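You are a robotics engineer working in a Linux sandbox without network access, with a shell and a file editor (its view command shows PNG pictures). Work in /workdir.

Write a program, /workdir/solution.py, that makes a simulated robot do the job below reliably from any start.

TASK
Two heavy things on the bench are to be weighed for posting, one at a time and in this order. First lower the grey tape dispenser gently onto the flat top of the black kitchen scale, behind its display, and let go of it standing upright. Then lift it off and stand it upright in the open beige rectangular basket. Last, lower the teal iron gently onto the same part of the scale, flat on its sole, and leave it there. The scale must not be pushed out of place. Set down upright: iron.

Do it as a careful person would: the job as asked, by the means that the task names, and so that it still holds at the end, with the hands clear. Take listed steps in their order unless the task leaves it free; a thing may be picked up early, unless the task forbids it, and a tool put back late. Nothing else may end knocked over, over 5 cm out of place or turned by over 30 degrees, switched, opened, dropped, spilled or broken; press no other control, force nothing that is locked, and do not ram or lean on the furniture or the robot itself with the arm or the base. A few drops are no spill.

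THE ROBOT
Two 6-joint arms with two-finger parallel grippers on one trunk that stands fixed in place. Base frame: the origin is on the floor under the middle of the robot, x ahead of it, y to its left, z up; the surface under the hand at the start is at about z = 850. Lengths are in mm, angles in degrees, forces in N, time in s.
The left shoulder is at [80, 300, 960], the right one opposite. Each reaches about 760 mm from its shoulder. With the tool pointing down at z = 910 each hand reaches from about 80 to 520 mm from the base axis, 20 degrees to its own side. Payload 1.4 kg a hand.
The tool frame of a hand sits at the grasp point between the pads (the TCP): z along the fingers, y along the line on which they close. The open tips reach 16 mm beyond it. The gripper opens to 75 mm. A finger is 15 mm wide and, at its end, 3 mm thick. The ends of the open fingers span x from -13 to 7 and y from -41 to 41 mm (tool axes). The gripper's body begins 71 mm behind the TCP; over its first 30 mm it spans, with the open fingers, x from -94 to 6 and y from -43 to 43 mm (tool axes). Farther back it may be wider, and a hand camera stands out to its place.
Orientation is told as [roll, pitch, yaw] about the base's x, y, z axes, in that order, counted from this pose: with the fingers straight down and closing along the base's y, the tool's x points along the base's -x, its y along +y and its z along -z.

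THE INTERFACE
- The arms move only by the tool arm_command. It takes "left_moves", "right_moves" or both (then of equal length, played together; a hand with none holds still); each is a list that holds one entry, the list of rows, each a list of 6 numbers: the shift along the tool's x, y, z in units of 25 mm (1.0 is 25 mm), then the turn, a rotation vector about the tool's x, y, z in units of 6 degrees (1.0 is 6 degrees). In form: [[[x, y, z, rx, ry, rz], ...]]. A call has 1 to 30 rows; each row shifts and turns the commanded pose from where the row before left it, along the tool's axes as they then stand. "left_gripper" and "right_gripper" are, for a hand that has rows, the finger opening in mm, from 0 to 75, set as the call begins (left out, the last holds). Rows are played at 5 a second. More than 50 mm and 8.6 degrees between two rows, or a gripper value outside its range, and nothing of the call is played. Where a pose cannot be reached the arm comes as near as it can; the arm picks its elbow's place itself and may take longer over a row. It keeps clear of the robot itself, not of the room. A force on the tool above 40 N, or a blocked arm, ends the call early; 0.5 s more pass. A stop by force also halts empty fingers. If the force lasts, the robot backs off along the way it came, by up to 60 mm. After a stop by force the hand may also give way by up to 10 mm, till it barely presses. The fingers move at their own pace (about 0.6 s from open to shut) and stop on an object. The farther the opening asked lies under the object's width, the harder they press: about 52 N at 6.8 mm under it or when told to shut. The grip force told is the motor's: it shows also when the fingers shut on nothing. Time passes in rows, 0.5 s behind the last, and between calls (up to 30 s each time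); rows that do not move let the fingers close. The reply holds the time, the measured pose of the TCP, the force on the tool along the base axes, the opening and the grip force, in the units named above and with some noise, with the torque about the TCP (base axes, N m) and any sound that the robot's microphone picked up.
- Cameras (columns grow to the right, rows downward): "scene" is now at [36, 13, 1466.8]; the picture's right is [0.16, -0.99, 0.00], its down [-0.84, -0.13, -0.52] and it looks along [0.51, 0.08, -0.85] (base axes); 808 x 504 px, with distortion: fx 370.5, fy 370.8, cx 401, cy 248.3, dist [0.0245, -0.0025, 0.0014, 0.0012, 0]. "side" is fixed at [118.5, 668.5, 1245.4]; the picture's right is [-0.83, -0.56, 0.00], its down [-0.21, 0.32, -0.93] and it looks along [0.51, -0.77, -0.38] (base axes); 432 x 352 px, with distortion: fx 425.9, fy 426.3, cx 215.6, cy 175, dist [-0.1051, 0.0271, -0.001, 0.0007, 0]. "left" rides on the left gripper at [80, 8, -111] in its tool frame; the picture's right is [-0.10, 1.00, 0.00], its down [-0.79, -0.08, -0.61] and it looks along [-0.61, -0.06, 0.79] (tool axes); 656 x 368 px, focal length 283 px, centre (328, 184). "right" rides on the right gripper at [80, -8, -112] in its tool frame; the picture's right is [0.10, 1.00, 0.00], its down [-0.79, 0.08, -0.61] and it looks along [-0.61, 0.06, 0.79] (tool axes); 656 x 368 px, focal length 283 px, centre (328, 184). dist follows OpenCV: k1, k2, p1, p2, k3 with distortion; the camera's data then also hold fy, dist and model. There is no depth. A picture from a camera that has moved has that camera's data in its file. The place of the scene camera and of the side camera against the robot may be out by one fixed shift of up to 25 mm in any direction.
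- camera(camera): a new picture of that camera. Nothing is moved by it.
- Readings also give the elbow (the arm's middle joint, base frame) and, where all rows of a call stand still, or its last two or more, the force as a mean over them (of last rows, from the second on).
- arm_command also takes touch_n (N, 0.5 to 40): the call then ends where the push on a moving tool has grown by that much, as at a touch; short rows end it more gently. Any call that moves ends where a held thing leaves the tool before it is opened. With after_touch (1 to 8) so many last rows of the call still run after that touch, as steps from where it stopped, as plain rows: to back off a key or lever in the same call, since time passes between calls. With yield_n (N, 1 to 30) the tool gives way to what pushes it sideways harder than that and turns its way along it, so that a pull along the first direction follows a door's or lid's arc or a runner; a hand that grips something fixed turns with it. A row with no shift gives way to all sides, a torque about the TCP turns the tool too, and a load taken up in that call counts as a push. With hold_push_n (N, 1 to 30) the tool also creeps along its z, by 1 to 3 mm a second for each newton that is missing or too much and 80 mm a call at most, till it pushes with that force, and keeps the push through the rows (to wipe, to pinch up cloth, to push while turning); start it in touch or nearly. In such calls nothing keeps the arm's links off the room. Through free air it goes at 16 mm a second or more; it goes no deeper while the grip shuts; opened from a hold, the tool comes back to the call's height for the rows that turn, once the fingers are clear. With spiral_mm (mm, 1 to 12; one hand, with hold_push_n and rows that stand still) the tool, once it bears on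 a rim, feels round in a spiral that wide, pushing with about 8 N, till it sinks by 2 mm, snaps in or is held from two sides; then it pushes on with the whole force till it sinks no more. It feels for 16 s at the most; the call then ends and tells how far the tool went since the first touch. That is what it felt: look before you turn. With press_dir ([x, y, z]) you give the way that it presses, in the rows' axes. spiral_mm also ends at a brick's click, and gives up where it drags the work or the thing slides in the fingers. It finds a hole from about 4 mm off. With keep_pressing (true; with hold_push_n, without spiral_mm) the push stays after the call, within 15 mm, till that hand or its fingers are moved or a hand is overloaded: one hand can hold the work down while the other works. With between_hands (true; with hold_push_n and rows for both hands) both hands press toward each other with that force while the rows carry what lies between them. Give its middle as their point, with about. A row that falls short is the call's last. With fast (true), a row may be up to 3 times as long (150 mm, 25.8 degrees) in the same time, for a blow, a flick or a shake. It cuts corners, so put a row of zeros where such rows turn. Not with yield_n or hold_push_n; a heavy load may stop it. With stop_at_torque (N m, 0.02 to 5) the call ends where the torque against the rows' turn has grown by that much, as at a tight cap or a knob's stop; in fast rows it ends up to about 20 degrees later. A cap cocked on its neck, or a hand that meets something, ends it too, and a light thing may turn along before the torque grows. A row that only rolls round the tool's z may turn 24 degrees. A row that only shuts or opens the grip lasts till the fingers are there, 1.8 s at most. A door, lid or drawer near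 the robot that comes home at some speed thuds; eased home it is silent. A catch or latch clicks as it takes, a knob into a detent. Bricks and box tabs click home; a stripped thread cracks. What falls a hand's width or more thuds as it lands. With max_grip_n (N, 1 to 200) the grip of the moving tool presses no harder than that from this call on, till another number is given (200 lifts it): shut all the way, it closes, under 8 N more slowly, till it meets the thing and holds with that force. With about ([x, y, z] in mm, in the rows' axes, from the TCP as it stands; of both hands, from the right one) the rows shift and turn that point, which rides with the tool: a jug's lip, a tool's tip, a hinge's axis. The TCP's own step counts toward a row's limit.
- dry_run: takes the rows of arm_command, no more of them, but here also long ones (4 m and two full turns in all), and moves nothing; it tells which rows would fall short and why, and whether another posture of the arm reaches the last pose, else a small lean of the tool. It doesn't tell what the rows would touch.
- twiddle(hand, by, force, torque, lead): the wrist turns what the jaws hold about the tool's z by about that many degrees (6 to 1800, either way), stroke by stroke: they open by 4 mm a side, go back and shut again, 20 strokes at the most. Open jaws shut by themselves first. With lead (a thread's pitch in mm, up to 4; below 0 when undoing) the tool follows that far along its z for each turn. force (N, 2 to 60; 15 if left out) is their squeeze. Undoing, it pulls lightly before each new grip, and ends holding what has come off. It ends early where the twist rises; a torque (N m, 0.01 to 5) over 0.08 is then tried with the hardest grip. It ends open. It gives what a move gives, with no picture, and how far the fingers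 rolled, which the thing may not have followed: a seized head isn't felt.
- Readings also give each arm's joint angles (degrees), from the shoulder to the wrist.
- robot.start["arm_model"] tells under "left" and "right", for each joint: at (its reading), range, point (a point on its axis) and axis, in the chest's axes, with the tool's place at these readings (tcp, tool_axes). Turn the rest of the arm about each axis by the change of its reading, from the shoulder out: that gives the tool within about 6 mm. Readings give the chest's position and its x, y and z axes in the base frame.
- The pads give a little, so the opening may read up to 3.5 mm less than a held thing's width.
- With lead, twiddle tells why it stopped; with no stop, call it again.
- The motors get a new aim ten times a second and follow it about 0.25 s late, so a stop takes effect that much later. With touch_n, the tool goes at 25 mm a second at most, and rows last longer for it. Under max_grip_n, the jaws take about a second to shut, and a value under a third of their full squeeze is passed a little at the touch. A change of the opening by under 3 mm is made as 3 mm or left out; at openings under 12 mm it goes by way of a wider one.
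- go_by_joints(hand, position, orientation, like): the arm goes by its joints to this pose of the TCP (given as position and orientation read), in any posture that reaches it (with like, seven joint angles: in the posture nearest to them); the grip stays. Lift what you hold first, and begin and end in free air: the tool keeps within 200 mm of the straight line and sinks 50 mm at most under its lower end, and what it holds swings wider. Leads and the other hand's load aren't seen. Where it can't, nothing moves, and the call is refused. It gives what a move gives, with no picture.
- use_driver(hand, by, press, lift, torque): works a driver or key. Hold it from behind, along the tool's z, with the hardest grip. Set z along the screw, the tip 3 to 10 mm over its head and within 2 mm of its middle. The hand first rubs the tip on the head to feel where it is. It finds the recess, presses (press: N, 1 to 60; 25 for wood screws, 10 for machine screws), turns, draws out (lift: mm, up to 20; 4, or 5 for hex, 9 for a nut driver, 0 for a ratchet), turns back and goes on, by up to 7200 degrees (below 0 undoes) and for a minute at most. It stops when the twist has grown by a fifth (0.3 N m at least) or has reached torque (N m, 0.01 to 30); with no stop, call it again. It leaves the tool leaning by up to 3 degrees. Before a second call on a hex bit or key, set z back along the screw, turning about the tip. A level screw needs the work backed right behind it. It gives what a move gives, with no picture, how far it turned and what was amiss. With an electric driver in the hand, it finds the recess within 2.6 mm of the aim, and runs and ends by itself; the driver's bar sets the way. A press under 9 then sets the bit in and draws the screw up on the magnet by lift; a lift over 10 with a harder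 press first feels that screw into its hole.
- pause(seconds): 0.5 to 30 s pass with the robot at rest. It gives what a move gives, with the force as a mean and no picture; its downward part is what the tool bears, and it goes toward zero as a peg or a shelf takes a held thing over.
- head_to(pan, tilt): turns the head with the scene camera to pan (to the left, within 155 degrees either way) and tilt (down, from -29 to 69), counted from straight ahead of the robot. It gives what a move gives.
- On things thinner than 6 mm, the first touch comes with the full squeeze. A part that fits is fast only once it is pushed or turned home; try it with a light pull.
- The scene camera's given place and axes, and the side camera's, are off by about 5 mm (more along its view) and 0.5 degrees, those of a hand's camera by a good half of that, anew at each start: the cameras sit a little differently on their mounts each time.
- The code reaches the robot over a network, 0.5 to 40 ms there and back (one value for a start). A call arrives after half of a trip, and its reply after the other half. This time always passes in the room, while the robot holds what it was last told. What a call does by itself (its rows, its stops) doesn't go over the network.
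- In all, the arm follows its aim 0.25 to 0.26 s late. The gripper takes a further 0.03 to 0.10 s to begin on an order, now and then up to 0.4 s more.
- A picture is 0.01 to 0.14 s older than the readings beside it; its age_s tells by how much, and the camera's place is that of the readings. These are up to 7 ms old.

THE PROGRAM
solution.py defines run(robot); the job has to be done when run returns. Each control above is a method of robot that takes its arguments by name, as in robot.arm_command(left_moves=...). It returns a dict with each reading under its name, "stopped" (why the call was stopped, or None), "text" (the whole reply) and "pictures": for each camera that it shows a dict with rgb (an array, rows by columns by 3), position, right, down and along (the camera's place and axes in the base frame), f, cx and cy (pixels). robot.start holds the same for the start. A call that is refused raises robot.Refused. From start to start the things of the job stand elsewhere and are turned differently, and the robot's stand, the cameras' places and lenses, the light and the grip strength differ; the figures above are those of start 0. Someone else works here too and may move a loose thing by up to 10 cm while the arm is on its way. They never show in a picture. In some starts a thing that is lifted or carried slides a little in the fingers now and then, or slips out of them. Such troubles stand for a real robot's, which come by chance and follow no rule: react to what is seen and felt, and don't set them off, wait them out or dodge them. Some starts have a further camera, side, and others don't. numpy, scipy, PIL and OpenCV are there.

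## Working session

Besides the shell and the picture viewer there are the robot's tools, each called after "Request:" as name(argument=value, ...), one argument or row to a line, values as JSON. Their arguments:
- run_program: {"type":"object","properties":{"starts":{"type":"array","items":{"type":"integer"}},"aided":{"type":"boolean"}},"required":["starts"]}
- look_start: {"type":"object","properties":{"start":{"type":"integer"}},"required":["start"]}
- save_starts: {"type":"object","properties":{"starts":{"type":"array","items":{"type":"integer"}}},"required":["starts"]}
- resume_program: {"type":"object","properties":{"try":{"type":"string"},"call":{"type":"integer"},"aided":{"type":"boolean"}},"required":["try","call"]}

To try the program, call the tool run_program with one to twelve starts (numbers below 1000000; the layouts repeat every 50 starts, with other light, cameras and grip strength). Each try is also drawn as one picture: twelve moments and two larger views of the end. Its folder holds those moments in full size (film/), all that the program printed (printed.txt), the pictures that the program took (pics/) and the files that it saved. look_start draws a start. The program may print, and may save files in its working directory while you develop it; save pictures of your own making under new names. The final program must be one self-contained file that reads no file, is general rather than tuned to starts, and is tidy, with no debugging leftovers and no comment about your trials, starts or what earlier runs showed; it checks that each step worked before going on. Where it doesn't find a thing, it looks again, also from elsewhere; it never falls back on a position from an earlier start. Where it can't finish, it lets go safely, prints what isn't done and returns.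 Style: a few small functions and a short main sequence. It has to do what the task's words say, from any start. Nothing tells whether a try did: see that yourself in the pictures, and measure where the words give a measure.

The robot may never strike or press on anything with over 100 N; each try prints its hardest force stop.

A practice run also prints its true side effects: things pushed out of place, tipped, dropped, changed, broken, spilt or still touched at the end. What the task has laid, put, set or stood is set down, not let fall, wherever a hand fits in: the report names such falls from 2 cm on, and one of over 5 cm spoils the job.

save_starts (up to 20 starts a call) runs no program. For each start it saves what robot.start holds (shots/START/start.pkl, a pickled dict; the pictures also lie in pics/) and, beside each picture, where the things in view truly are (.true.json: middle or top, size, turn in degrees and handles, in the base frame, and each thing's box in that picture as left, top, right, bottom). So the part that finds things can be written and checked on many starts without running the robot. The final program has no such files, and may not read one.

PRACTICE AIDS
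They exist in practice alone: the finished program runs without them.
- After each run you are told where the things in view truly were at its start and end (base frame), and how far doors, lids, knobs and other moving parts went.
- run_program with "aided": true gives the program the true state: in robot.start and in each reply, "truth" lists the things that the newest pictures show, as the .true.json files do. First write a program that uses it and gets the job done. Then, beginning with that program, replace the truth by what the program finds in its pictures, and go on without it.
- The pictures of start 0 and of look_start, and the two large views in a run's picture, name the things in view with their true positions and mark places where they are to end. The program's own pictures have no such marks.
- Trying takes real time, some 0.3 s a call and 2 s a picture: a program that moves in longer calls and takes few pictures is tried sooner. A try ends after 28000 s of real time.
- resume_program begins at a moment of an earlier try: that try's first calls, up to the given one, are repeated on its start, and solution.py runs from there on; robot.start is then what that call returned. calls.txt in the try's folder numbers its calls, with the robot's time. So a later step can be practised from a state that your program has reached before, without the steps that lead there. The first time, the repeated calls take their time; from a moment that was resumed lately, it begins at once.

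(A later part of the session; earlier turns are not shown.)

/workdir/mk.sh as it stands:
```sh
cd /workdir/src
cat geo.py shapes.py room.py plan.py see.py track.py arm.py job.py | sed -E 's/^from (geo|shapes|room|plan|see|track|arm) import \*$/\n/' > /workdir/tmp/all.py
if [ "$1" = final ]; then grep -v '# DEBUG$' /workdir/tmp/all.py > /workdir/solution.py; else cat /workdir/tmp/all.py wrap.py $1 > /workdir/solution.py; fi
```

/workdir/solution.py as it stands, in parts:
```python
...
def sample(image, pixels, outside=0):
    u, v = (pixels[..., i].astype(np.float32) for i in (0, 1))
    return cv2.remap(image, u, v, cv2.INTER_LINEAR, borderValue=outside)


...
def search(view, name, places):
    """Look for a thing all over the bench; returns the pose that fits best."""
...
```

```bash
cd /workdir && grep -v -E 'examine basket|relaxed|near|borne|touch|above' runs/071*/out.txt | cut -c1-180
```

```text
  7 137.3 survey             |ir[ 4 11  0]-0 |di[-6 10 11]-0 LEAN20/21
PLAN left dispenser ['basket'] 1.09 [34.  0. 67.] 66 spot [  0. -12.] 12
 13 154.7 examine dispenser  m0.68 n182 x 1.5 d[-1.3 -4.9 -0.6] |sc[4 1 0]-0 |di[-9 -7 12]-1 z850 t21
 15 158.2 examine dispenser  m0.66 n229 x 0.5 d[ 0.5 -2.5 -0.3] |sc[4 0 0]-1 |di[-8 -8 11]-1 z850 t21
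   !! wide 25.1 [33.6 -0.5 66.1]
Trouble: the dispenser is not in the hand.
 30 194.2 survey             |sc[4 0 0]-0 |ba[ 6 -1  0]-0 |ir[ 4 -3  0]-1 |di[33 12 48]4 LEAN57/36
 32 200.3 survey             |sc[4 0 0]-0 |ba[ 6 -1  0]-0 |ir[ 4 -3  0]-1 |di[33 12 48]4 LEAN57/36
 34 206.1 survey             |sc[4 0 0]-0 |ba[ 6 -1  0]-0 |ir[ 4 -3  0]-1 |di[33 12 48]4 LEAN57/36
 38 221.3 survey             |sc[5 0 0]-0 |ba[ 6 -1  0]-0 |ir[ 5 -3  0]-1 |di[ -1 -12   8]-1 LEAN30/36
PLAN left dispenser ['basket'] 16.75 [34.  0. 67.] 66 spot [  0. -12.] 12
 45 238.4 examine dispenser  m0.59 n167 x 1.0 d[ 1.1 -0.3  1.1] |sc[6 0 0]-0 |di[-12 -10  18]-0 z850 t36
 47 242.1 examine dispenser  m0.65 n188 x 0.6 d[ 0.2 -2.6  0.1] |sc[6 0 0]-0 |di[-12 -11  18]-0 z850 t36
 52 252.3 held dispenser     m0.95 n471 x 0.0 d[0. 0. 0.] w19 grip[33.6  3.6 71.2] rot[-0. -0. -0.] seen ba0.0 ir0.4 |sc[6 0 0]-0 |di[-10  -9  16]1 z851 t33
 55 259.5 held dispenser     m0.68 n471 x 0.0 d[0. 0. 0.] w19 grip[33.6  3.6 71.2] rot[0. 0. 0.] seen sc0.9 ba0.6 ir0.5 |sc[5 0 0]-0 |di[ 5 -4 -3]2 z932 t3
 67 269.6 over               off[ 1.4  1.1 -1.3] [ 0.3 -0.2  0.2]
 68 269.6 held dispenser     m0.70 n471 x 0.0 d[ 0.  -0.5  0. ] w19 grip[33.6  3.6 70.7] rot[-0. -0.  0.] seen ba0.5 ir0.7 |sc[5 0 0]-0 |di[12 -5 15]2 z933 t11
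 84 281.8 in                 off[-0.1 -4.  25.3] [-1.7 -2.5 -1.4]
 91 286.2 held dispenser     m0.70 n471 x 0.0 d[1. 0. 1.] w19 grip[34.6  3.6 71.1] rot[ 0.  1. -0.] seen ba0.5 ir0.7 |sc[5 0 0]-0 |di[12 -5 17]1 z929 t10
 94 292.5 in                 off[ 2.1 -2.  26.6] [-1.6 -3.2 -1.5]
 96 295.0 held dispenser     m0.70 n471 x 0.0 d[0.5 0.  1. ] w19 grip[34.1  3.6 71.1] rot[-0. -0.  0.] seen ba0.6 ir0.7 |sc[5 0 0]-0 |di[12 -8 17]1 z922 t10
102 304.3 in                 off[ 1.2 -2.7 27.8] [-1.6 -3.2 -1.3]
104 307.2 held dispenser     m0.69 n471 x 0.0 d[1. 0. 1.] w19 grip[34.6  3.6 71.1] rot[-0. -0. -0.] seen ba0.5 ir0.7 |sc[5 0 0]-0 |di[12 -8 18]1 z918 t9
Trouble: the dispenser does not go into the basket.
105 307.2 held dispenser     m0.70 n471 x 0.0 d[ 0.5 -0.5  0.5] w19 grip[34.1  3.6 70.6] rot[-0.  -0.5  0. ] seen ba0.5 ir0.7 |sc[5 0 0]-0 |di[12 -8 19]1 z918 t9
109 310.5 held dispenser     m0.71 n471 x 0.0 d[ 0.5 -0.5  0.5] w19 grip[34.1  3.6 70.6] rot[ 0.  0. -0.] seen ba0.4 ir0.7 |sc[5 0 0]-0 |di[11 -7 20]1 z930 t8
118 318.2 over               off[ 1.5 -1.   1.3] [ 0.1 -0.8 -0. ]
119 318.2 held dispenser     m0.66 n471 x 0.0 d[1.5 1.5 4.5] w19 grip[35.2  3.7 72.5] rot[ 0.1  4.  -0.2] seen ir0.5 |sc[5 0 0]-0 |di[ 8 -2  9]1 z924 t4
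132 350.8 survey             |sc[ 2 -2  0]-0 |ba[ 0 -2  0]-1 |ir[ 2 -5  0]-1 |di[-4 -7 10]-1 LEAN19/34
PLAN left dispenser ['basket'] 1.14 [34.  0. 67.] 66 spot [ 0. -6.] 24
      review ('dispenser', np.float64(0.59), np.float64(0.59), np.False_, array([0., 0.]))
138 364.8 examine dispenser  m0.40 n168 x 4.1 d[-5.6 -2.3  1.2] |sc[ 4 -2  0]-0 |di[-8 -9 12]-2 z850 t34
140 368.3 examine dispenser  m0.72 n222 x 1.5 d[-9.2 -2.8  3.5] |sc[ 4 -2  0]-0 |di[-17 -11  15]-3 z850 t34
145 380.3 held dispenser     m0.94 n498 x 0.0 d[0. 0. 0.] w19 grip[33.   2.1 70.5] rot[ 0. -0. -0.] seen ba0.4 ir0.0 |sc[ 4 -2  0]-0 |di[-18 -10  16]0 z850 t26
148 387.4 held dispenser     m0.63 n498 x 0.0 d[ 1.  -0.5 -0.5] w19 grip[34.   2.  70.1] rot[-0.  -0.5  0.1] seen sc0.9 ba0.8 ir0.4 |sc[ 4 -3  0]-0 |di[ 1 -8  6]3 z913 t7
161 398.0 over               off[-0.1 -0.8  0.5] [ 0.2 -0.   0. ]
162 398.0 held dispenser     m0.60 n498 x 0.0 d[0. 0. 0.] w19 grip[33.   2.1 70.5] rot[ 0.   0.5 -0.1] seen ba0.7 |sc[ 4 -3  0]-0 |di[ 10 -10  19]4 z922 t14
178 410.4 in                 off[ 0.7  0.5 -1.4] [ 0.1 -0.2  0. ]
198 438.9 survey             |sc[ 3 -3  0]-0 |ba[ 3 -4  0]-0 |ir[ 2 -5  0]-1 |di[ 4 -5  0]-0
   strayed [85. 10.] [0. 0.]
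PINCH left 0.89 [0, 75, 180, 65]
PINCH right 2.84 [1, 75, 180, 65]
208 461.2 held basket        m0.84 n452 x 0.0 d[0. 0. 0.] w6 grip[74.1 82.6 69.2] rot[-0.  0. -0.] seen ir0.5 |sc[ 2 -4  0]-0 |ba[ 1 -3 -1]0 z850 t0
211 472.1 slid               off[-2.  -1.8 -1.4] [-0.2  0.2 -0.3]
220 492.5 survey             |sc[ 2 -3  0]-0 |ba[ 4 -3  0]-0 |ir[ 3 -4  0]-1 |di[ 7 -3  0]-0
   strayed [9. 2.] [1. 0.]
222 495.3 survey             |sc[ 2 -3  0]-0 |ba[ 4 -3  0]-0 |ir[ 3 -4  0]-1 |di[ 7 -3  0]-0
END 495.3
```

```bash
cd /workdir && sh mk.sh final && python -m py_compile solution.py && awk 'length>130{print FILENAME": "FNR": "length}' solution.py; grep -n -E "DEBUG|truth|note\(|\.debug|reviewed|open\(" solution.py; python -m pyflakes solution.py 2>/dev/null; md5sum solution.py; wc -l solution.py; python - <<'E'
import random,glob,re
used={int(re.search(r'start(\d+)',d).group(1)) for d in glob.glob('/workdir/runs/*_start*')}
r=random.SystemRandom(); lay=r.sample(range(50),10)
print([s for s in (r.randrange(2000,19999)*50+l for l in lay) if s not in used])
E
```

```text
40529e7bec646b33b6c1ceb576862e95  solution.py
1455 solution.py
[137313, 256377, 300330, 961121, 640075, 522534, 549426, 285648, 231086, 280185]
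```

Request:
run_program(
  starts=[137313,256377,300330,961121,640075,522534,549426,285648,231086,280185],
)

```text
start 137313: the program ran to its end; ended at 248 s after 171 calls; force stops 0; side effects: none; picture: runs/072_start137313/film.png
truly, at the start (base frame, mm): tape dispenser middle [458.0, 205.0, 886.0], turned -119.0 degrees; kitchen scale pan top [578.0, 0.0, 868.0], turned -90.0 degrees; scrap basket top [731.0, 204.0, 856.0], turned 170.0 degrees; iron middle [501.0, -294.0, 926.0], turned 148.0 degrees; iron heat dial middle [488.0, -286.0, 929.0], turned to 0.0 degrees (shut 0.0, open 270.0); felt square middle [542.0, 438.0, 851.0], its own corners [[450.0, 548.0, 851.0], [431.0, 352.0, 851.0], [628.0, 332.0, 852.0], [648.0, 528.0, 851.0]], 100% lying open; kitchen scale middle [560.0, 0.0, 859.0], turned -90.0 degrees; scrap basket middle [731.0, 204.0, 885.0], turned 170.0 degrees; kitchen scale tare button middle [474.0, -55.0, 869.0], slid to -0.0 (shut 0.0, open 2.0); tailors chalk drawer middle [636.0, 47.0, 688.0], slid to 0.0 (shut 0.0, open 382.0); embossing mill crank middle [150.0, -733.0, 1001.0], turned to 0.0 degrees (shut 0.0, open 1080.0); foil board middle [30.0, -650.0, 852.0], turned -180.0 degrees; linen square middle [815.0, 436.0, 851.0], its own corners [[706.0, 533.0, 852.0], [715.0, 338.0, 851.0], [912.0, 346.0, 853.0], [903.0, 540.0, 853.0]], 100% lying open
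truly, at the end (base frame, mm): tape dispenser middle [734.0, 206.0, 892.0], turned 170.0 degrees; kitchen scale pan top [578.0, 0.0, 868.0], turned -90.0 degrees; iron middle [575.0, -14.0, 944.0], turned -91.0 degrees; embossing mill crank middle [150.0, -733.0, 1001.0], turned to 0.0 degrees (shut 0.0, open 1080.0); foil board middle [270.0, -650.0, 852.0], turned -180.0 degrees; embossing mill bed middle [250.0, -850.0, 885.0], slid to 0.0 (shut 0.0, open 200.0); felt square middle [542.0, 438.0, 851.0], its own corners [[450.0, 548.0, 851.0], [431.0, 352.0, 851.0], [628.0, 332.0, 852.0], [648.0, 528.0, 851.0]], 100% lying open
truly, parts that move: iron heat dial turns from 0 (shut) to 270 (open) degrees: 0 at the start, 0 to 0 on the way, 0 at the end; kitchen scale tare button slides from 0 (shut) to 2 (open) mm: -0 at the start, -0 to -0 on the way, -0 at the end; tailors chalk drawer slides from 0 (shut) to 382 (open) mm: 0 at the start, 0 to 0 on the way, 0 at the end; embossing mill crank turns from 0 (shut) to 1080 (open) degrees: 0 at the start, 0 to 0 on the way, 0 at the end; embossing mill bed slides from 0 (shut) to 200 (open) mm: 0 at the start, 0 to 0 on the way, 0 at the end; big beads drawer slides from 0 (shut) to 382 (open) mm: 0 at the start, 0 to 0 on the way, 0 at the end

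start 256377: the program ran to its end; ended at 244 s after 139 calls; force stops 0; side effects: none; picture: runs/072_start256377/film.png
truly, at the start (base frame, mm): tape dispenser middle [412.0, 67.0, 886.0], turned 17.0 degrees; kitchen scale pan top [478.0, -200.0, 868.0], turned -90.0 degrees; scrap basket top [727.0, 16.0, 856.0], turned -176.0 degrees; iron middle [391.0, -442.0, 926.0], turned 21.0 degrees; kitchen scale tare button middle [374.0, -255.0, 869.0], slid to -0.0 (shut 0.0, open 2.0); felt square middle [442.0, 238.0, 851.0], its own corners [[350.0, 348.0, 851.0], [331.0, 152.0, 851.0], [528.0, 132.0, 852.0], [548.0, 328.0, 851.0]], 100% lying open; iron heat dial middle [405.0, -437.0, 929.0], turned to 0.0 degrees (shut 0.0, open 270.0); kitchen scale middle [460.0, -200.0, 859.0], turned -90.0 degrees; drum carder crank middle [546.0, 520.0, 996.0], turned to 0.0 degrees (shut 0.0, open 360.0); linen square middle [715.0, 236.0, 851.0], its own corners [[606.0, 333.0, 852.0], [615.0, 138.0, 851.0], [812.0, 146.0, 853.0], [803.0, 340.0, 853.0]], 100% lying open; tailors chalk drawer middle [536.0, -153.0, 688.0], slid to 0.0 (shut 0.0, open 382.0); drum carder drum middle [650.0, 520.0, 960.0], turned to 0.0 degrees (shut 0.0, open 360.0); wool feed board middle [470.0, 720.0, 862.0], turned -90.0 degrees; scrap basket middle [727.0, 16.0, 885.0], turned -176.0 degrees
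truly, at the end (base frame, mm): tape dispenser middle [728.0, 18.0, 892.0], turned -176.0 degrees; kitchen scale pan top [478.0, -200.0, 868.0], turned -90.0 degrees; iron middle [479.0, -195.0, 944.0], turned 81.0 degrees; drum carder crank middle [546.0, 520.0, 996.0], turned to 0.0 degrees (shut 0.0, open 360.0); kitchen scale tare button middle [374.0, -255.0, 869.0], slid to -0.0 (shut 0.0, open 2.0); wool feed board middle [470.0, 720.0, 862.0], turned -90.0 degrees; foil board middle [170.0, -850.0, 852.0], turned -180.0 degrees; felt square middle [442.0, 238.0, 851.0], its own corners [[350.0, 348.0, 851.0], [331.0, 152.0, 851.0], [528.0, 132.0, 852.0], [548.0, 328.0, 851.0]], 100% lying open; drum carder drum middle [650.0, 520.0, 960.0], turned to 0.0 degrees (shut 0.0, open 360.0); iron heat dial middle [481.0, -180.0, 947.0], turned to 0.0 degrees (shut 0.0, open 270.0); kitchen scale middle [460.0, -200.0, 859.0], turned -90.0 degrees
truly, parts that move: kitchen scale tare button slides from 0 (shut) to 2 (open) mm: -0 at the start, -0 to -0 on the way, -0 at the end; iron heat dial turns from 0 (shut) to 270 (open) degrees: 0 at the start, 0 to 0 on the way, 0 at the end; drum carder crank turns from 0 (shut) to 360 (open) degrees: 0 at the start, 0 to 0 on the way, 0 at the end; tailors chalk drawer slides from 0 (shut) to 382 (open) mm: 0 at the start, 0 to 0 on the way, 0 at the end; drum carder drum turns from 0 (shut) to 360 (open) degrees: 0 at the start, 0 to 0 on the way, 0 at the end; big beads drawer slides from 0 (shut) to 382 (open) mm: 0 at the start, 0 to 0 on the way, 0 at the end

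start 300330: the program ran to its end; ended at 300 s after 173 calls; force stops 0; side effects: none; picture: runs/072_start300330/film.png
truly, at the start (base frame, mm): tape dispenser middle [422.0, 165.0, 886.0], turned -29.0 degrees; kitchen scale pan top [478.0, -100.0, 868.0], turned -90.0 degrees; scrap basket top [726.0, 28.0, 856.0], turned 110.0 degrees; iron middle [514.0, -422.0, 926.0], turned -89.0 degrees; felt square middle [442.0, 338.0, 851.0], its own corners [[350.0, 448.0, 851.0], [331.0, 252.0, 851.0], [528.0, 232.0, 852.0], [548.0, 428.0, 851.0]], 100% lying open; kitchen scale tare button middle [374.0, -155.0, 869.0], slid to -0.0 (shut 0.0, open 2.0); iron heat dial middle [514.0, -437.0, 929.0], turned to 0.0 degrees (shut 0.0, open 270.0); kitchen scale middle [460.0, -100.0, 859.0], turned -90.0 degrees; linen square middle [715.0, 336.0, 851.0], its own corners [[606.0, 433.0, 852.0], [615.0, 238.0, 851.0], [812.0, 246.0, 853.0], [803.0, 440.0, 853.0]], 100% lying open; tailors chalk drawer middle [536.0, -53.0, 688.0], slid to 0.0 (shut 0.0, open 382.0); drum carder crank middle [546.0, 620.0, 996.0], turned to 0.0 degrees (shut 0.0, open 360.0); drum carder drum middle [650.0, 620.0, 960.0], turned to 0.0 degrees (shut 0.0, open 360.0); scrap basket middle [726.0, 28.0, 885.0], turned 110.0 degrees
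truly, at the end (base frame, mm): tape dispenser middle [736.0, 30.0, 892.0], turned 135.0 degrees; kitchen scale pan top [478.0, -100.0, 868.0], turned -90.0 degrees; scrap basket top [726.0, 28.0, 856.0], turned 110.0 degrees; iron middle [472.0, -101.0, 944.0], turned -85.0 degrees; drum carder crank middle [546.0, 620.0, 996.0], turned to 0.0 degrees (shut 0.0, open 360.0); foil board middle [170.0, -750.0, 852.0], turned -180.0 degrees; felt square middle [442.0, 338.0, 851.0], its own corners [[350.0, 448.0, 851.0], [331.0, 252.0, 851.0], [528.0, 232.0, 852.0], [548.0, 428.0, 851.0]], 100% lying open; drum carder drum middle [650.0, 620.0, 960.0], turned to 0.0 degrees (shut 0.0, open 360.0); wool feed board middle [470.0, 820.0, 862.0], turned -90.0 degrees; kitchen scale tare button middle [374.0, -155.0, 869.0], slid to -0.0 (shut 0.0, open 2.0)
truly, parts that move: kitchen scale tare button slides from 0 (shut) to 2 (open) mm: -0 at the start, -0 to -0 on the way, -0 at the end; iron heat dial turns from 0 (shut) to 270 (open) degrees: 0 at the start, 0 to 0 on the way, 0 at the end; tailors chalk drawer slides from 0 (shut) to 382 (open) mm: 0 at the start, 0 to 0 on the way, 0 at the end; drum carder crank turns from 0 (shut) to 360 (open) degrees: 0 at the start, 0 to 0 on the way, 0 at the end; drum carder drum turns from 0 (shut) to 360 (open) degrees: 0 at the start, 0 to 0 on the way, 0 at the end; big beads drawer slides from 0 (shut) to 382 (open) mm: 0 at the start, 0 to 0 on the way, 0 at the end; embossing mill crank turns from 0 (shut) to 1080 (open) degrees: 0 at the start, 0 to 0 on the way, 0 at the end

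start 961121: the program ran to its end; ended at 222 s after 126 calls; force stops 0; side effects: none; picture: runs/072_start961121/film.png
truly, at the start (base frame, mm): tape dispenser middle [387.0, 81.0, 886.0], turned 93.0 degrees; kitchen scale pan top [478.0, -150.0, 868.0], turned -90.0 degrees; scrap basket top [566.0, 62.0, 856.0], turned -174.0 degrees; iron middle [601.0, -457.0, 926.0], turned 10.0 degrees; felt square middle [442.0, 288.0, 851.0], its own corners [[350.0, 398.0, 851.0], [331.0, 202.0, 851.0], [528.0, 182.0, 852.0], [548.0, 378.0, 851.0]], 100% lying open; kitchen scale tare button middle [374.0, -205.0, 869.0], slid to -0.0 (shut 0.0, open 2.0); kitchen scale middle [460.0, -150.0, 859.0], turned -90.0 degrees; iron heat dial middle [616.0, -454.0, 929.0], turned to 0.0 degrees (shut 0.0, open 270.0); scrap basket middle [566.0, 62.0, 885.0], turned -174.0 degrees; tailors chalk drawer middle [536.0, -103.0, 688.0], slid to 0.0 (shut 0.0, open 382.0); linen square middle [715.0, 286.0, 851.0], its own corners [[606.0, 383.0, 852.0], [615.0, 188.0, 851.0], [812.0, 196.0, 853.0], [803.0, 390.0, 853.0]], 100% lying open; drum carder drum middle [650.0, 570.0, 960.0], turned to 0.0 degrees (shut 0.0, open 360.0); big beads drawer middle [536.0, -103.0, 510.0], slid to 0.0 (shut 0.0, open 382.0)
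truly, at the end (base frame, mm): tape dispenser middle [564.0, 56.0, 892.0], turned -175.0 degrees; iron middle [473.0, -166.0, 944.0], turned -54.0 degrees; drum carder crank middle [546.0, 570.0, 996.0], turned to 0.0 degrees (shut 0.0, open 360.0); foil board middle [170.0, -800.0, 852.0], turned -180.0 degrees; felt square middle [442.0, 288.0, 851.0], its own corners [[350.0, 398.0, 851.0], [331.0, 202.0, 851.0], [528.0, 182.0, 852.0], [548.0, 378.0, 851.0]], 100% lying open; kitchen scale tare button middle [374.0, -205.0, 869.0], slid to -0.0 (shut 0.0, open 2.0); wool feed board middle [470.0, 770.0, 862.0], turned -90.0 degrees; drum carder drum middle [650.0, 570.0, 960.0], turned to 0.0 degrees (shut 0.0, open 360.0); iron heat dial middle [482.0, -178.0, 947.0], turned to 0.0 degrees (shut 0.0, open 270.0)
truly, parts that move: kitchen scale tare button slides from 0 (shut) to 2 (open) mm: -0 at the start, -0 to -0 on the way, -0 at the end; iron heat dial turns from 0 (shut) to 270 (open) degrees: 0 at the start, 0 to 0 on the way, 0 at the end; tailors chalk drawer slides from 0 (shut) to 382 (open) mm: 0 at the start, 0 to 0 on the way, 0 at the end; drum carder drum turns from 0 (shut) to 360 (open) degrees: 0 at the start, 0 to 0 on the way, 0 at the end; big beads drawer slides from 0 (shut) to 382 (open) mm: 0 at the start, 0 to 0 on the way, 0 at the end; drum carder crank turns from 0 (shut) to 360 (open) degrees: 0 at the start, 0 to 0 on the way, 0 at the end; embossing mill crank turns from 0 (shut) to 1080 (open) degrees: 0 at the start, 0 to 0 on the way, 0 at the end

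start 640075: the program ran to its end; ended at 247 s after 145 calls; force stops 0; side effects: none; picture: runs/072_start640075/film.png
truly, at the start (base frame, mm): tape dispenser middle [477.0, 251.0, 886.0], turned -148.0 degrees; kitchen scale pan top [578.0, 0.0, 868.0], turned -90.0 degrees; scrap basket top [700.0, 197.0, 856.0], turned 176.0 degrees; iron middle [529.0, -336.0, 926.0], turned -59.0 degrees; iron heat dial middle [537.0, -349.0, 929.0], turned to 0.0 degrees (shut 0.0, open 270.0); felt square middle [542.0, 438.0, 851.0], its own corners [[450.0, 548.0, 851.0], [431.0, 352.0, 851.0], [628.0, 332.0, 852.0], [648.0, 528.0, 851.0]], 100% lying open; kitchen scale tare button middle [474.0, -55.0, 869.0], slid to -0.0 (shut 0.0, open 2.0); kitchen scale middle [560.0, 0.0, 859.0], turned -90.0 degrees; scrap basket middle [700.0, 197.0, 885.0], turned 176.0 degrees; foil board middle [30.0, -650.0, 852.0], turned -180.0 degrees
truly, at the end (base frame, mm): tape dispenser middle [698.0, 194.0, 892.0], turned 176.0 degrees; kitchen scale pan top [578.0, 0.0, 868.0], turned -90.0 degrees; iron middle [587.0, 5.0, 944.0], turned -82.0 degrees; embossing mill crank middle [150.0, -733.0, 1001.0], turned to 0.0 degrees (shut 0.0, open 1080.0); foil board middle [270.0, -650.0, 852.0], turned -180.0 degrees; foil board middle [30.0, -650.0, 852.0], turned -180.0 degrees; felt square middle [542.0, 438.0, 851.0], its own corners [[450.0, 548.0, 851.0], [431.0, 352.0, 851.0], [628.0, 332.0, 852.0], [648.0, 528.0, 851.0]], 100% lying open; embossing mill bed middle [250.0, -850.0, 885.0], slid to 0.0 (shut 0.0, open 200.0); embossing mill pattern roll middle [150.0, -850.0, 916.0], turned to 0.0 degrees (shut 0.0, open 360.0)
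truly, parts that move: iron heat dial turns from 0 (shut) to 270 (open) degrees: 0 at the start, 0 to 0 on the way, 0 at the end; kitchen scale tare button slides from 0 (shut) to 2 (open) mm: -0 at the start, -0 to -0 on the way, -0 at the end; embossing mill crank turns from 0 (shut) to 1080 (open) degrees: 0 at the start, 0 to 0 on the way, 0 at the end; embossing mill bed slides from 0 (shut) to 200 (open) mm: 0 at the start, 0 to 0 on the way, 0 at the end; embossing mill pattern roll turns from 0 (shut) to 360 (open) degrees: 0 at the start, 0 to 0 on the way, 0 at the end; tailors chalk drawer slides from 0 (shut) to 382 (open) mm: 0 at the start, 0 to 0 on the way, 0 at the end; big beads drawer slides from 0 (shut) to 382 (open) mm: 0 at the start, 0 to 0 on the way, 0 at the end
Trouble: the dispenser is not where it was.

start 522534: the program ran to its end; ended at 228 s after 134 calls; force stops 0; side effects: none; picture: runs/072_start522534/film.png
truly, at the start (base frame, mm): tape dispenser middle [419.0, 46.0, 886.0], turned -84.0 degrees; kitchen scale pan top [478.0, -150.0, 868.0], turned -90.0 degrees; scrap basket top [735.0, -14.0, 856.0], turned 30.0 degrees; iron middle [443.0, -377.0, 926.0], turned -147.0 degrees; felt square middle [442.0, 288.0, 851.0], its own corners [[350.0, 398.0, 851.0], [331.0, 202.0, 851.0], [528.0, 182.0, 852.0], [548.0, 378.0, 851.0]], 100% lying open; kitchen scale tare button middle [374.0, -205.0, 869.0], slid to -0.0 (shut 0.0, open 2.0); iron heat dial middle [430.0, -385.0, 929.0], turned to 0.0 degrees (shut 0.0, open 270.0); kitchen scale middle [460.0, -150.0, 859.0], turned -90.0 degrees; linen square middle [715.0, 286.0, 851.0], its own corners [[606.0, 383.0, 852.0], [615.0, 188.0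, 851.0], [812.0, 196.0, 853.0], [803.0, 390.0, 853.0]], 100% lying open; drum carder crank middle [546.0, 570.0, 996.0], turned to 0.0 degrees (shut 0.0, open 360.0); tailors chalk drawer middle [536.0, -103.0, 688.0], slid to 0.0 (shut 0.0, open 382.0); drum carder drum middle [650.0, 570.0, 960.0], turned to 0.0 degrees (shut 0.0, open 360.0)
truly, at the end (base frame, mm): tape dispenser middle [731.0, -9.0, 892.0], turned -132.0 degrees; kitchen scale pan top [478.0, -150.0, 868.0], turned -90.0 degrees; iron middle [478.0, -145.0, 944.0], turned -95.0 degrees; drum carder crank middle [546.0, 570.0, 996.0], turned to 0.0 degrees (shut 0.0, open 360.0); felt square middle [442.0, 288.0, 851.0], its own corners [[350.0, 398.0, 851.0], [331.0, 202.0, 851.0], [528.0, 182.0, 852.0], [548.0, 378.0, 851.0]], 100% lying open; foil board middle [170.0, -800.0, 852.0], turned -180.0 degrees; kitchen scale tare button middle [374.0, -205.0, 869.0], slid to -0.0 (shut 0.0, open 2.0); wool feed board middle [470.0, 770.0, 862.0], turned -90.0 degrees; drum carder drum middle [650.0, 570.0, 960.0], turned to 0.0 degrees (shut 0.0, open 360.0); iron heat dial middle [477.0, -160.0, 947.0], turned to 0.0 degrees (shut 0.0, open 270.0)
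truly, parts that move: kitchen scale tare button slides from 0 (shut) to 2 (open) mm: -0 at the start, -0 to -0 on the way, -0 at the end; iron heat dial turns from 0 (shut) to 270 (open) degrees: 0 at the start, 0 to 0 on the way, 0 at the end; drum carder crank turns from 0 (shut) to 360 (open) degrees: 0 at the start, 0 to 0 on the way, 0 at the end; tailors chalk drawer slides from 0 (shut) to 382 (open) mm: 0 at the start, 0 to 0 on the way, 0 at the end; drum carder drum turns from 0 (shut) to 360 (open) degrees: 0 at the start, 0 to 0 on the way, 0 at the end; big beads drawer slides from 0 (shut) to 382 (open) mm: 0 at the start, 0 to 0 on the way, 0 at the end

start 549426: the program ran to its end; ended at 241 s after 155 calls; force stops 0; side effects: none; picture: runs/072_start549426/film.png
truly, at the start (base frame, mm): tape dispenser middle [352.0, 199.0, 886.0], turned 136.0 degrees; kitchen scale pan top [478.0, 0.0, 868.0], turned -90.0 degrees; scrap basket top [739.0, 149.0, 856.0], turned 20.0 degrees; iron middle [435.0, -307.0, 926.0], turned -93.0 degrees; iron heat dial middle [434.0, -322.0, 929.0], turned to 0.0 degrees (shut 0.0, open 270.0); felt square middle [442.0, 438.0, 851.0], its own corners [[350.0, 548.0, 851.0], [331.0, 352.0, 851.0], [528.0, 332.0, 852.0], [548.0, 528.0, 851.0]], 100% lying open; kitchen scale tare button middle [374.0, -55.0, 869.0], slid to -0.0 (shut 0.0, open 2.0); kitchen scale middle [460.0, 0.0, 859.0], turned -90.0 degrees; linen square middle [715.0, 436.0, 851.0], its own corners [[606.0, 533.0, 852.0], [615.0, 338.0, 851.0], [812.0, 346.0, 853.0], [803.0, 540.0, 853.0]], 100% lying open; tailors chalk drawer middle [536.0, 47.0, 688.0], slid to 0.0 (shut 0.0, open 382.0); scrap basket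 middle [739.0, 149.0, 885.0], turned 20.0 degrees
truly, at the end (base frame, mm): tape dispenser middle [741.0, 139.0, 892.0], turned -178.0 degrees; kitchen scale pan top [478.0, 0.0, 868.0], turned -90.0 degrees; iron middle [470.0, -2.0, 944.0], turned -90.0 degrees; foil board middle [170.0, -650.0, 852.0], turned -180.0 degrees; embossing mill crank middle [50.0, -733.0, 1001.0], turned to 0.0 degrees (shut 0.0, open 1080.0); felt square middle [442.0, 438.0, 851.0], its own corners [[350.0, 548.0, 851.0], [331.0, 352.0, 851.0], [528.0, 332.0, 852.0], [548.0, 528.0, 851.0]], 100% lying open; drum carder crank middle [546.0, 720.0, 996.0], turned to 0.0 degrees (shut 0.0, open 360.0); embossing mill bed middle [150.0, -850.0, 885.0], slid to 0.0 (shut 0.0, open 200.0); foil board middle [-70.0, -650.0, 852.0], turned -180.0 degrees; embossing mill pattern roll middle [50.0, -850.0, 916.0], turned to 0.0 degrees (shut 0.0, open 360.0)
truly, parts that move: iron heat dial turns from 0 (shut) to 270 (open) degrees: 0 at the start, 0 to 0 on the way, 0 at the end; kitchen scale tare button slides from 0 (shut) to 2 (open) mm: -0 at the start, -0 to -0 on the way, -0 at the end; tailors chalk drawer slides from 0 (shut) to 382 (open) mm: 0 at the start, 0 to 0 on the way, 0 at the end; drum carder crank turns from 0 (shut) to 360 (open) degrees: 0 at the start, 0 to 0 on the way, 0 at the end; embossing mill crank turns from 0 (shut) to 1080 (open) degrees: 0 at the start, 0 to 0 on the way, 0 at the end; embossing mill bed slides from 0 (shut) to 200 (open) mm: 0 at the start, 0 to 0 on the way, 0 at the end; embossing mill pattern roll turns from 0 (shut) to 360 (open) degrees: 0 at the start, 0 to 0 on the way, 0 at the end; big beads drawer slides from 0 (shut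) to 382 (open) mm: 0 at the start, 0 to 0 on the way, 0 at the end

start 285648: the program ran to its end; ended at 329 s after 197 calls; force stops 0; side effects: none; picture: runs/072_start285648/film.png
truly, at the start (base frame, mm): tape dispenser middle [407.0, 225.0, 886.0], turned 69.0 degrees; kitchen scale pan top [478.0, 0.0, 868.0], turned -90.0 degrees; scrap basket top [773.0, 146.0, 856.0], turned 113.0 degrees; iron middle [543.0, -295.0, 926.0], turned 39.0 degrees; felt square middle [442.0, 438.0, 851.0], its own corners [[350.0, 548.0, 851.0], [331.0, 352.0, 851.0], [528.0, 332.0, 852.0], [548.0, 528.0, 851.0]], 100% lying open; iron heat dial middle [555.0, -285.0, 929.0], turned to 0.0 degrees (shut 0.0, open 270.0); kitchen scale tare button middle [374.0, -55.0, 869.0], slid to -0.0 (shut 0.0, open 2.0); kitchen scale middle [460.0, 0.0, 859.0], turned -90.0 degrees; tailors chalk drawer middle [536.0, 47.0, 688.0], slid to 0.0 (shut 0.0, open 382.0); linen square middle [715.0, 436.0, 851.0], its own corners [[606.0, 533.0, 852.0], [615.0, 338.0, 851.0], [812.0, 346.0, 853.0], [803.0, 540.0, 853.0]], 100% lying open
truly, at the end (base frame, mm): tape dispenser middle [774.0, 142.0, 892.0], turned 149.0 degrees; kitchen scale pan top [478.0, 0.0, 868.0], turned -90.0 degrees; iron middle [474.0, 8.0, 944.0], turned 84.0 degrees; foil board middle [170.0, -650.0, 852.0], turned -180.0 degrees; felt square middle [442.0, 438.0, 851.0], its own corners [[350.0, 548.0, 851.0], [331.0, 352.0, 851.0], [528.0, 332.0, 852.0], [548.0, 528.0, 851.0]], 100% lying open; drum carder crank middle [546.0, 720.0, 996.0], turned to 0.0 degrees (shut 0.0, open 360.0); embossing mill bed middle [150.0, -850.0, 885.0], slid to 0.0 (shut 0.0, open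 200.0); embossing mill pattern roll middle [50.0, -850.0, 916.0], turned to 0.0 degrees (shut 0.0, open 360.0)
truly, parts that move: iron heat dial turns from 0 (shut) to 270 (open) degrees: 0 at the start, 0 to 0 on the way, 0 at the end; kitchen scale tare button slides from 0 (shut) to 2 (open) mm: -0 at the start, -0 to -0 on the way, -0 at the end; tailors chalk drawer slides from 0 (shut) to 382 (open) mm: 0 at the start, 0 to 0 on the way, 0 at the end; drum carder crank turns from 0 (shut) to 360 (open) degrees: 0 at the start, 0 to 0 on the way, 0 at the end; embossing mill bed slides from 0 (shut) to 200 (open) mm: 0 at the start, 0 to 0 on the way, 0 at the end; embossing mill crank turns from 0 (shut) to 1080 (open) degrees: 0 at the start, 0 to 0 on the way, 0 at the end; embossing mill pattern roll turns from 0 (shut) to 360 (open) degrees: 0 at the start, 0 to 0 on the way, 0 at the end; big beads drawer slides from 0 (shut) to 382 (open) mm: 0 at the start, 0 to 0 on the way, 0 at the end
Trouble: the dispenser is not where it was.
Trouble: the held thing left the tool.
Trouble: the dispenser is not in the hand.

start 231086: the program ran to its end; ended at 295 s after 162 calls; force stops 0; side effects: none; picture: runs/072_start231086/film.png
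truly, at the start (base frame, mm): tape dispenser middle [441.0, 131.0, 886.0], turned -87.0 degrees; kitchen scale pan top [478.0, -100.0, 868.0], turned -90.0 degrees; scrap basket top [699.0, 37.0, 856.0], turned 76.0 degrees; iron middle [454.0, -337.0, 926.0], turned -162.0 degrees; felt square middle [442.0, 338.0, 851.0], its own corners [[350.0, 448.0, 851.0], [331.0, 252.0, 851.0], [528.0, 232.0, 852.0], [548.0, 428.0, 851.0]], 100% lying open; kitchen scale tare button middle [374.0, -155.0, 869.0], slid to -0.0 (shut 0.0, open 2.0); iron heat dial middle [440.0, -342.0, 929.0], turned to 0.0 degrees (shut 0.0, open 270.0); kitchen scale middle [460.0, -100.0, 859.0], turned -90.0 degrees; linen square middle [715.0, 336.0, 851.0], its own corners [[606.0, 433.0, 852.0], [615.0, 238.0, 851.0], [812.0, 246.0, 853.0], [803.0, 440.0, 853.0]], 100% lying open; tailors chalk drawer middle [536.0, -53.0, 688.0], slid to 0.0 (shut 0.0, open 382.0); drum carder crank middle [546.0, 620.0, 996.0], turned to 0.0 degrees (shut 0.0, open 360.0); scrap basket middle [699.0, 37.0, 885.0], turned 76.0 degrees; drum carder drum middle [650.0, 620.0, 960.0], turned to 0.0 degrees (shut 0.0, open 360.0)
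truly, at the end (base frame, mm): tape dispenser middle [700.0, 39.0, 892.0], turned -122.0 degrees; kitchen scale pan top [478.0, -100.0, 868.0], turned -90.0 degrees; iron middle [474.0, -95.0, 944.0], turned -95.0 degrees; drum carder crank middle [546.0, 620.0, 996.0], turned to 0.0 degrees (shut 0.0, open 360.0); foil board middle [170.0, -750.0, 852.0], turned -180.0 degrees; felt square middle [442.0, 338.0, 851.0], its own corners [[350.0, 448.0, 851.0], [331.0, 252.0, 851.0], [528.0, 232.0, 852.0], [548.0, 428.0, 851.0]], 100% lying open; drum carder drum middle [650.0, 620.0, 960.0], turned to 0.0 degrees (shut 0.0, open 360.0); wool feed board middle [470.0, 820.0, 862.0], turned -90.0 degrees; kitchen scale tare button middle [374.0, -155.0, 869.0], slid to -0.0 (shut 0.0, open 2.0)
truly, parts that move: kitchen scale tare button slides from 0 (shut) to 2 (open) mm: -0 at the start, -0 to -0 on the way, -0 at the end; iron heat dial turns from 0 (shut) to 270 (open) degrees: 0 at the start, 0 to 0 on the way, 0 at the end; tailors chalk drawer slides from 0 (shut) to 382 (open) mm: 0 at the start, 0 to 0 on the way, 0 at the end; drum carder crank turns from 0 (shut) to 360 (open) degrees: 0 at the start, 0 to 0 on the way, 0 at the end; drum carder drum turns from 0 (shut) to 360 (open) degrees: 0 at the start, 0 to 0 on the way, 0 at the end; big beads drawer slides from 0 (shut) to 382 (open) mm: 0 at the start, 0 to 0 on the way, 0 at the end

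start 280185: the program ran to its end; ended at 237 s after 159 calls; force stops 0; side effects: none; picture: runs/072_start280185/film.png
truly, at the start (base frame, mm): tape dispenser middle [402.0, 191.0, 886.0], turned 130.0 degrees; kitchen scale pan top [478.0, 0.0, 868.0], turned -90.0 degrees; scrap basket top [691.0, 146.0, 856.0], turned -102.0 degrees; iron middle [578.0, -324.0, 926.0], turned 123.0 degrees; felt square middle [442.0, 438.0, 851.0], its own corners [[350.0, 548.0, 851.0], [331.0, 352.0, 851.0], [528.0, 332.0, 852.0], [548.0, 528.0, 851.0]], 100% lying open; iron heat dial middle [570.0, -311.0, 929.0], turned to 0.0 degrees (shut 0.0, open 270.0); kitchen scale tare button middle [374.0, -55.0, 869.0], slid to -0.0 (shut 0.0, open 2.0); kitchen scale middle [460.0, 0.0, 859.0], turned -90.0 degrees; scrap basket middle [691.0, 146.0, 885.0], turned -102.0 degrees; linen square middle [715.0, 436.0, 851.0], its own corners [[606.0, 533.0, 852.0], [615.0, 338.0, 851.0], [812.0, 346.0, 853.0], [803.0, 540.0, 853.0]], 100% lying open; tailors chalk drawer middle [536.0, 47.0, 688.0], slid to 0.0 (shut 0.0, open 382.0); foil board middle [170.0, -650.0, 852.0], turned -180.0 degrees
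truly, at the end (base frame, mm): tape dispenser middle [693.0, 161.0, 892.0], turned 168.0 degrees; scrap basket top [689.0, 146.0, 856.0], turned -103.0 degrees; iron middle [473.0, -10.0, 944.0], turned -98.0 degrees; foil board middle [170.0, -650.0, 852.0], turned -180.0 degrees; felt square middle [442.0, 438.0, 851.0], its own corners [[350.0, 548.0, 851.0], [331.0, 352.0, 851.0], [528.0, 332.0, 852.0], [548.0, 528.0, 851.0]], 100% lying open; embossing mill bed middle [150.0, -850.0, 885.0], slid to 0.0 (shut 0.0, open 200.0); embossing mill pattern roll middle [50.0, -850.0, 916.0], turned to 0.0 degrees (shut 0.0, open 360.0)
truly, parts that move: iron heat dial turns from 0 (shut) to 270 (open) degrees: 0 at the start, 0 to 0 on the way, 0 at the end; kitchen scale tare button slides from 0 (shut) to 2 (open) mm: -0 at the start, -0 to -0 on the way, -0 at the end; tailors chalk drawer slides from 0 (shut) to 382 (open) mm: 0 at the start, 0 to 0 on the way, 0 at the end; embossing mill crank turns from 0 (shut) to 1080 (open) degrees: 0 at the start, 0 to 0 on the way, 0 at the end; embossing mill bed slides from 0 (shut) to 200 (open) mm: 0 at the start, 0 to 0 on the way, 0 at the end; embossing mill pattern roll turns from 0 (shut) to 360 (open) degrees: 0 at the start, 0 to 0 on the way, 0 at the end; big beads drawer slides from 0 (shut) to 382 (open) mm: 0 at the start, 0 to 0 on the way, 0 at the end; drum carder crank turns from 0 (shut) to 360 (open) degrees: 0 at the start, 0 to 0 on the way, 0 at the end
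```

```bash
cd /workdir && md5sum solution.py && wc -l solution.py && cp solution.py old/final_072.py; ls -d runs/072_*; cat d2.py
```

```text
40529e7bec646b33b6c1ceb576862e95  solution.py
1455 solution.py
runs/072_start137313
runs/072_start231086
runs/072_start256377
runs/072_start280185
runs/072_start285648
runs/072_start300330
runs/072_start522534
runs/072_start549426
runs/072_start640075
runs/072_start961121
import sys, json, glob, cv2, numpy as np
rows=[]
for run in sys.argv[2:]:
    fs=sorted(glob.glob(run+'/pics/*_scene.png'))[1:]
    ims=[]
    for f in fs:
        d=json.load(open(f[:-4]+'.json')); im=cv2.imread(f)
        p=np.array([560,30,870])-d['position']; z=p@d['along']; u=d['cx']+d['f']*(p@d['right'])/z; v=d['cy']+d['f']*(p@d['down'])/z
        k=d['f']/z*1.0
        c=cv2.getRectSubPix(im,(int(640*k),int(440*k)),(float(u),float(v)+10)); c=cv2.resize(c,(220,152),interpolation=cv2.INTER_AREA)
        cv2.putText(c,run[-2:]+' '+f.split('/')[-1][:3],(2,12),0,.45,(0,0,255),1); ims.append(c)
    ims=ims[:8]+[np.zeros_like(ims[0])]*(8-len(ims)); rows.append(np.hstack(ims)); print(run,len(fs))
cv2.imwrite(sys.argv[1],np.vstack(rows))
```

```bash
cd /workdir && python d2.py tmp/m1.png runs/072_start137313 runs/072_start231086 runs/072_start256377 runs/072_start280185 runs/072_start285648 && python d2.py tmp/m2.png runs/072_start300330 runs/072_start522534 runs/072_start549426 runs/072_start640075 runs/072_start961121; ls runs/072_start137313; for d in runs/072_*; do echo == $d; cat $d/printed.txt; done
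```

```text
runs/072_start137313 6
runs/072_start231086 6
runs/072_start256377 5
runs/072_start280185 5
runs/072_start285648 7
runs/072_start300330 6
runs/072_start522534 6
runs/072_start549426 5
runs/072_start640075 6
runs/072_start961121 6
calls.txt
film
film.png
pics
printed.txt
solution.py
== runs/072_start137313
== runs/072_start231086
== runs/072_start256377
== runs/072_start280185
== runs/072_start285648
Trouble: the dispenser is not where it was.
Trouble: the held thing left the tool.
Trouble: the dispenser is not in the hand.
== runs/072_start300330
== runs/072_start522534
== runs/072_start549426
== runs/072_start640075
Trouble: the dispenser is not where it was.
== runs/072_start961121
```

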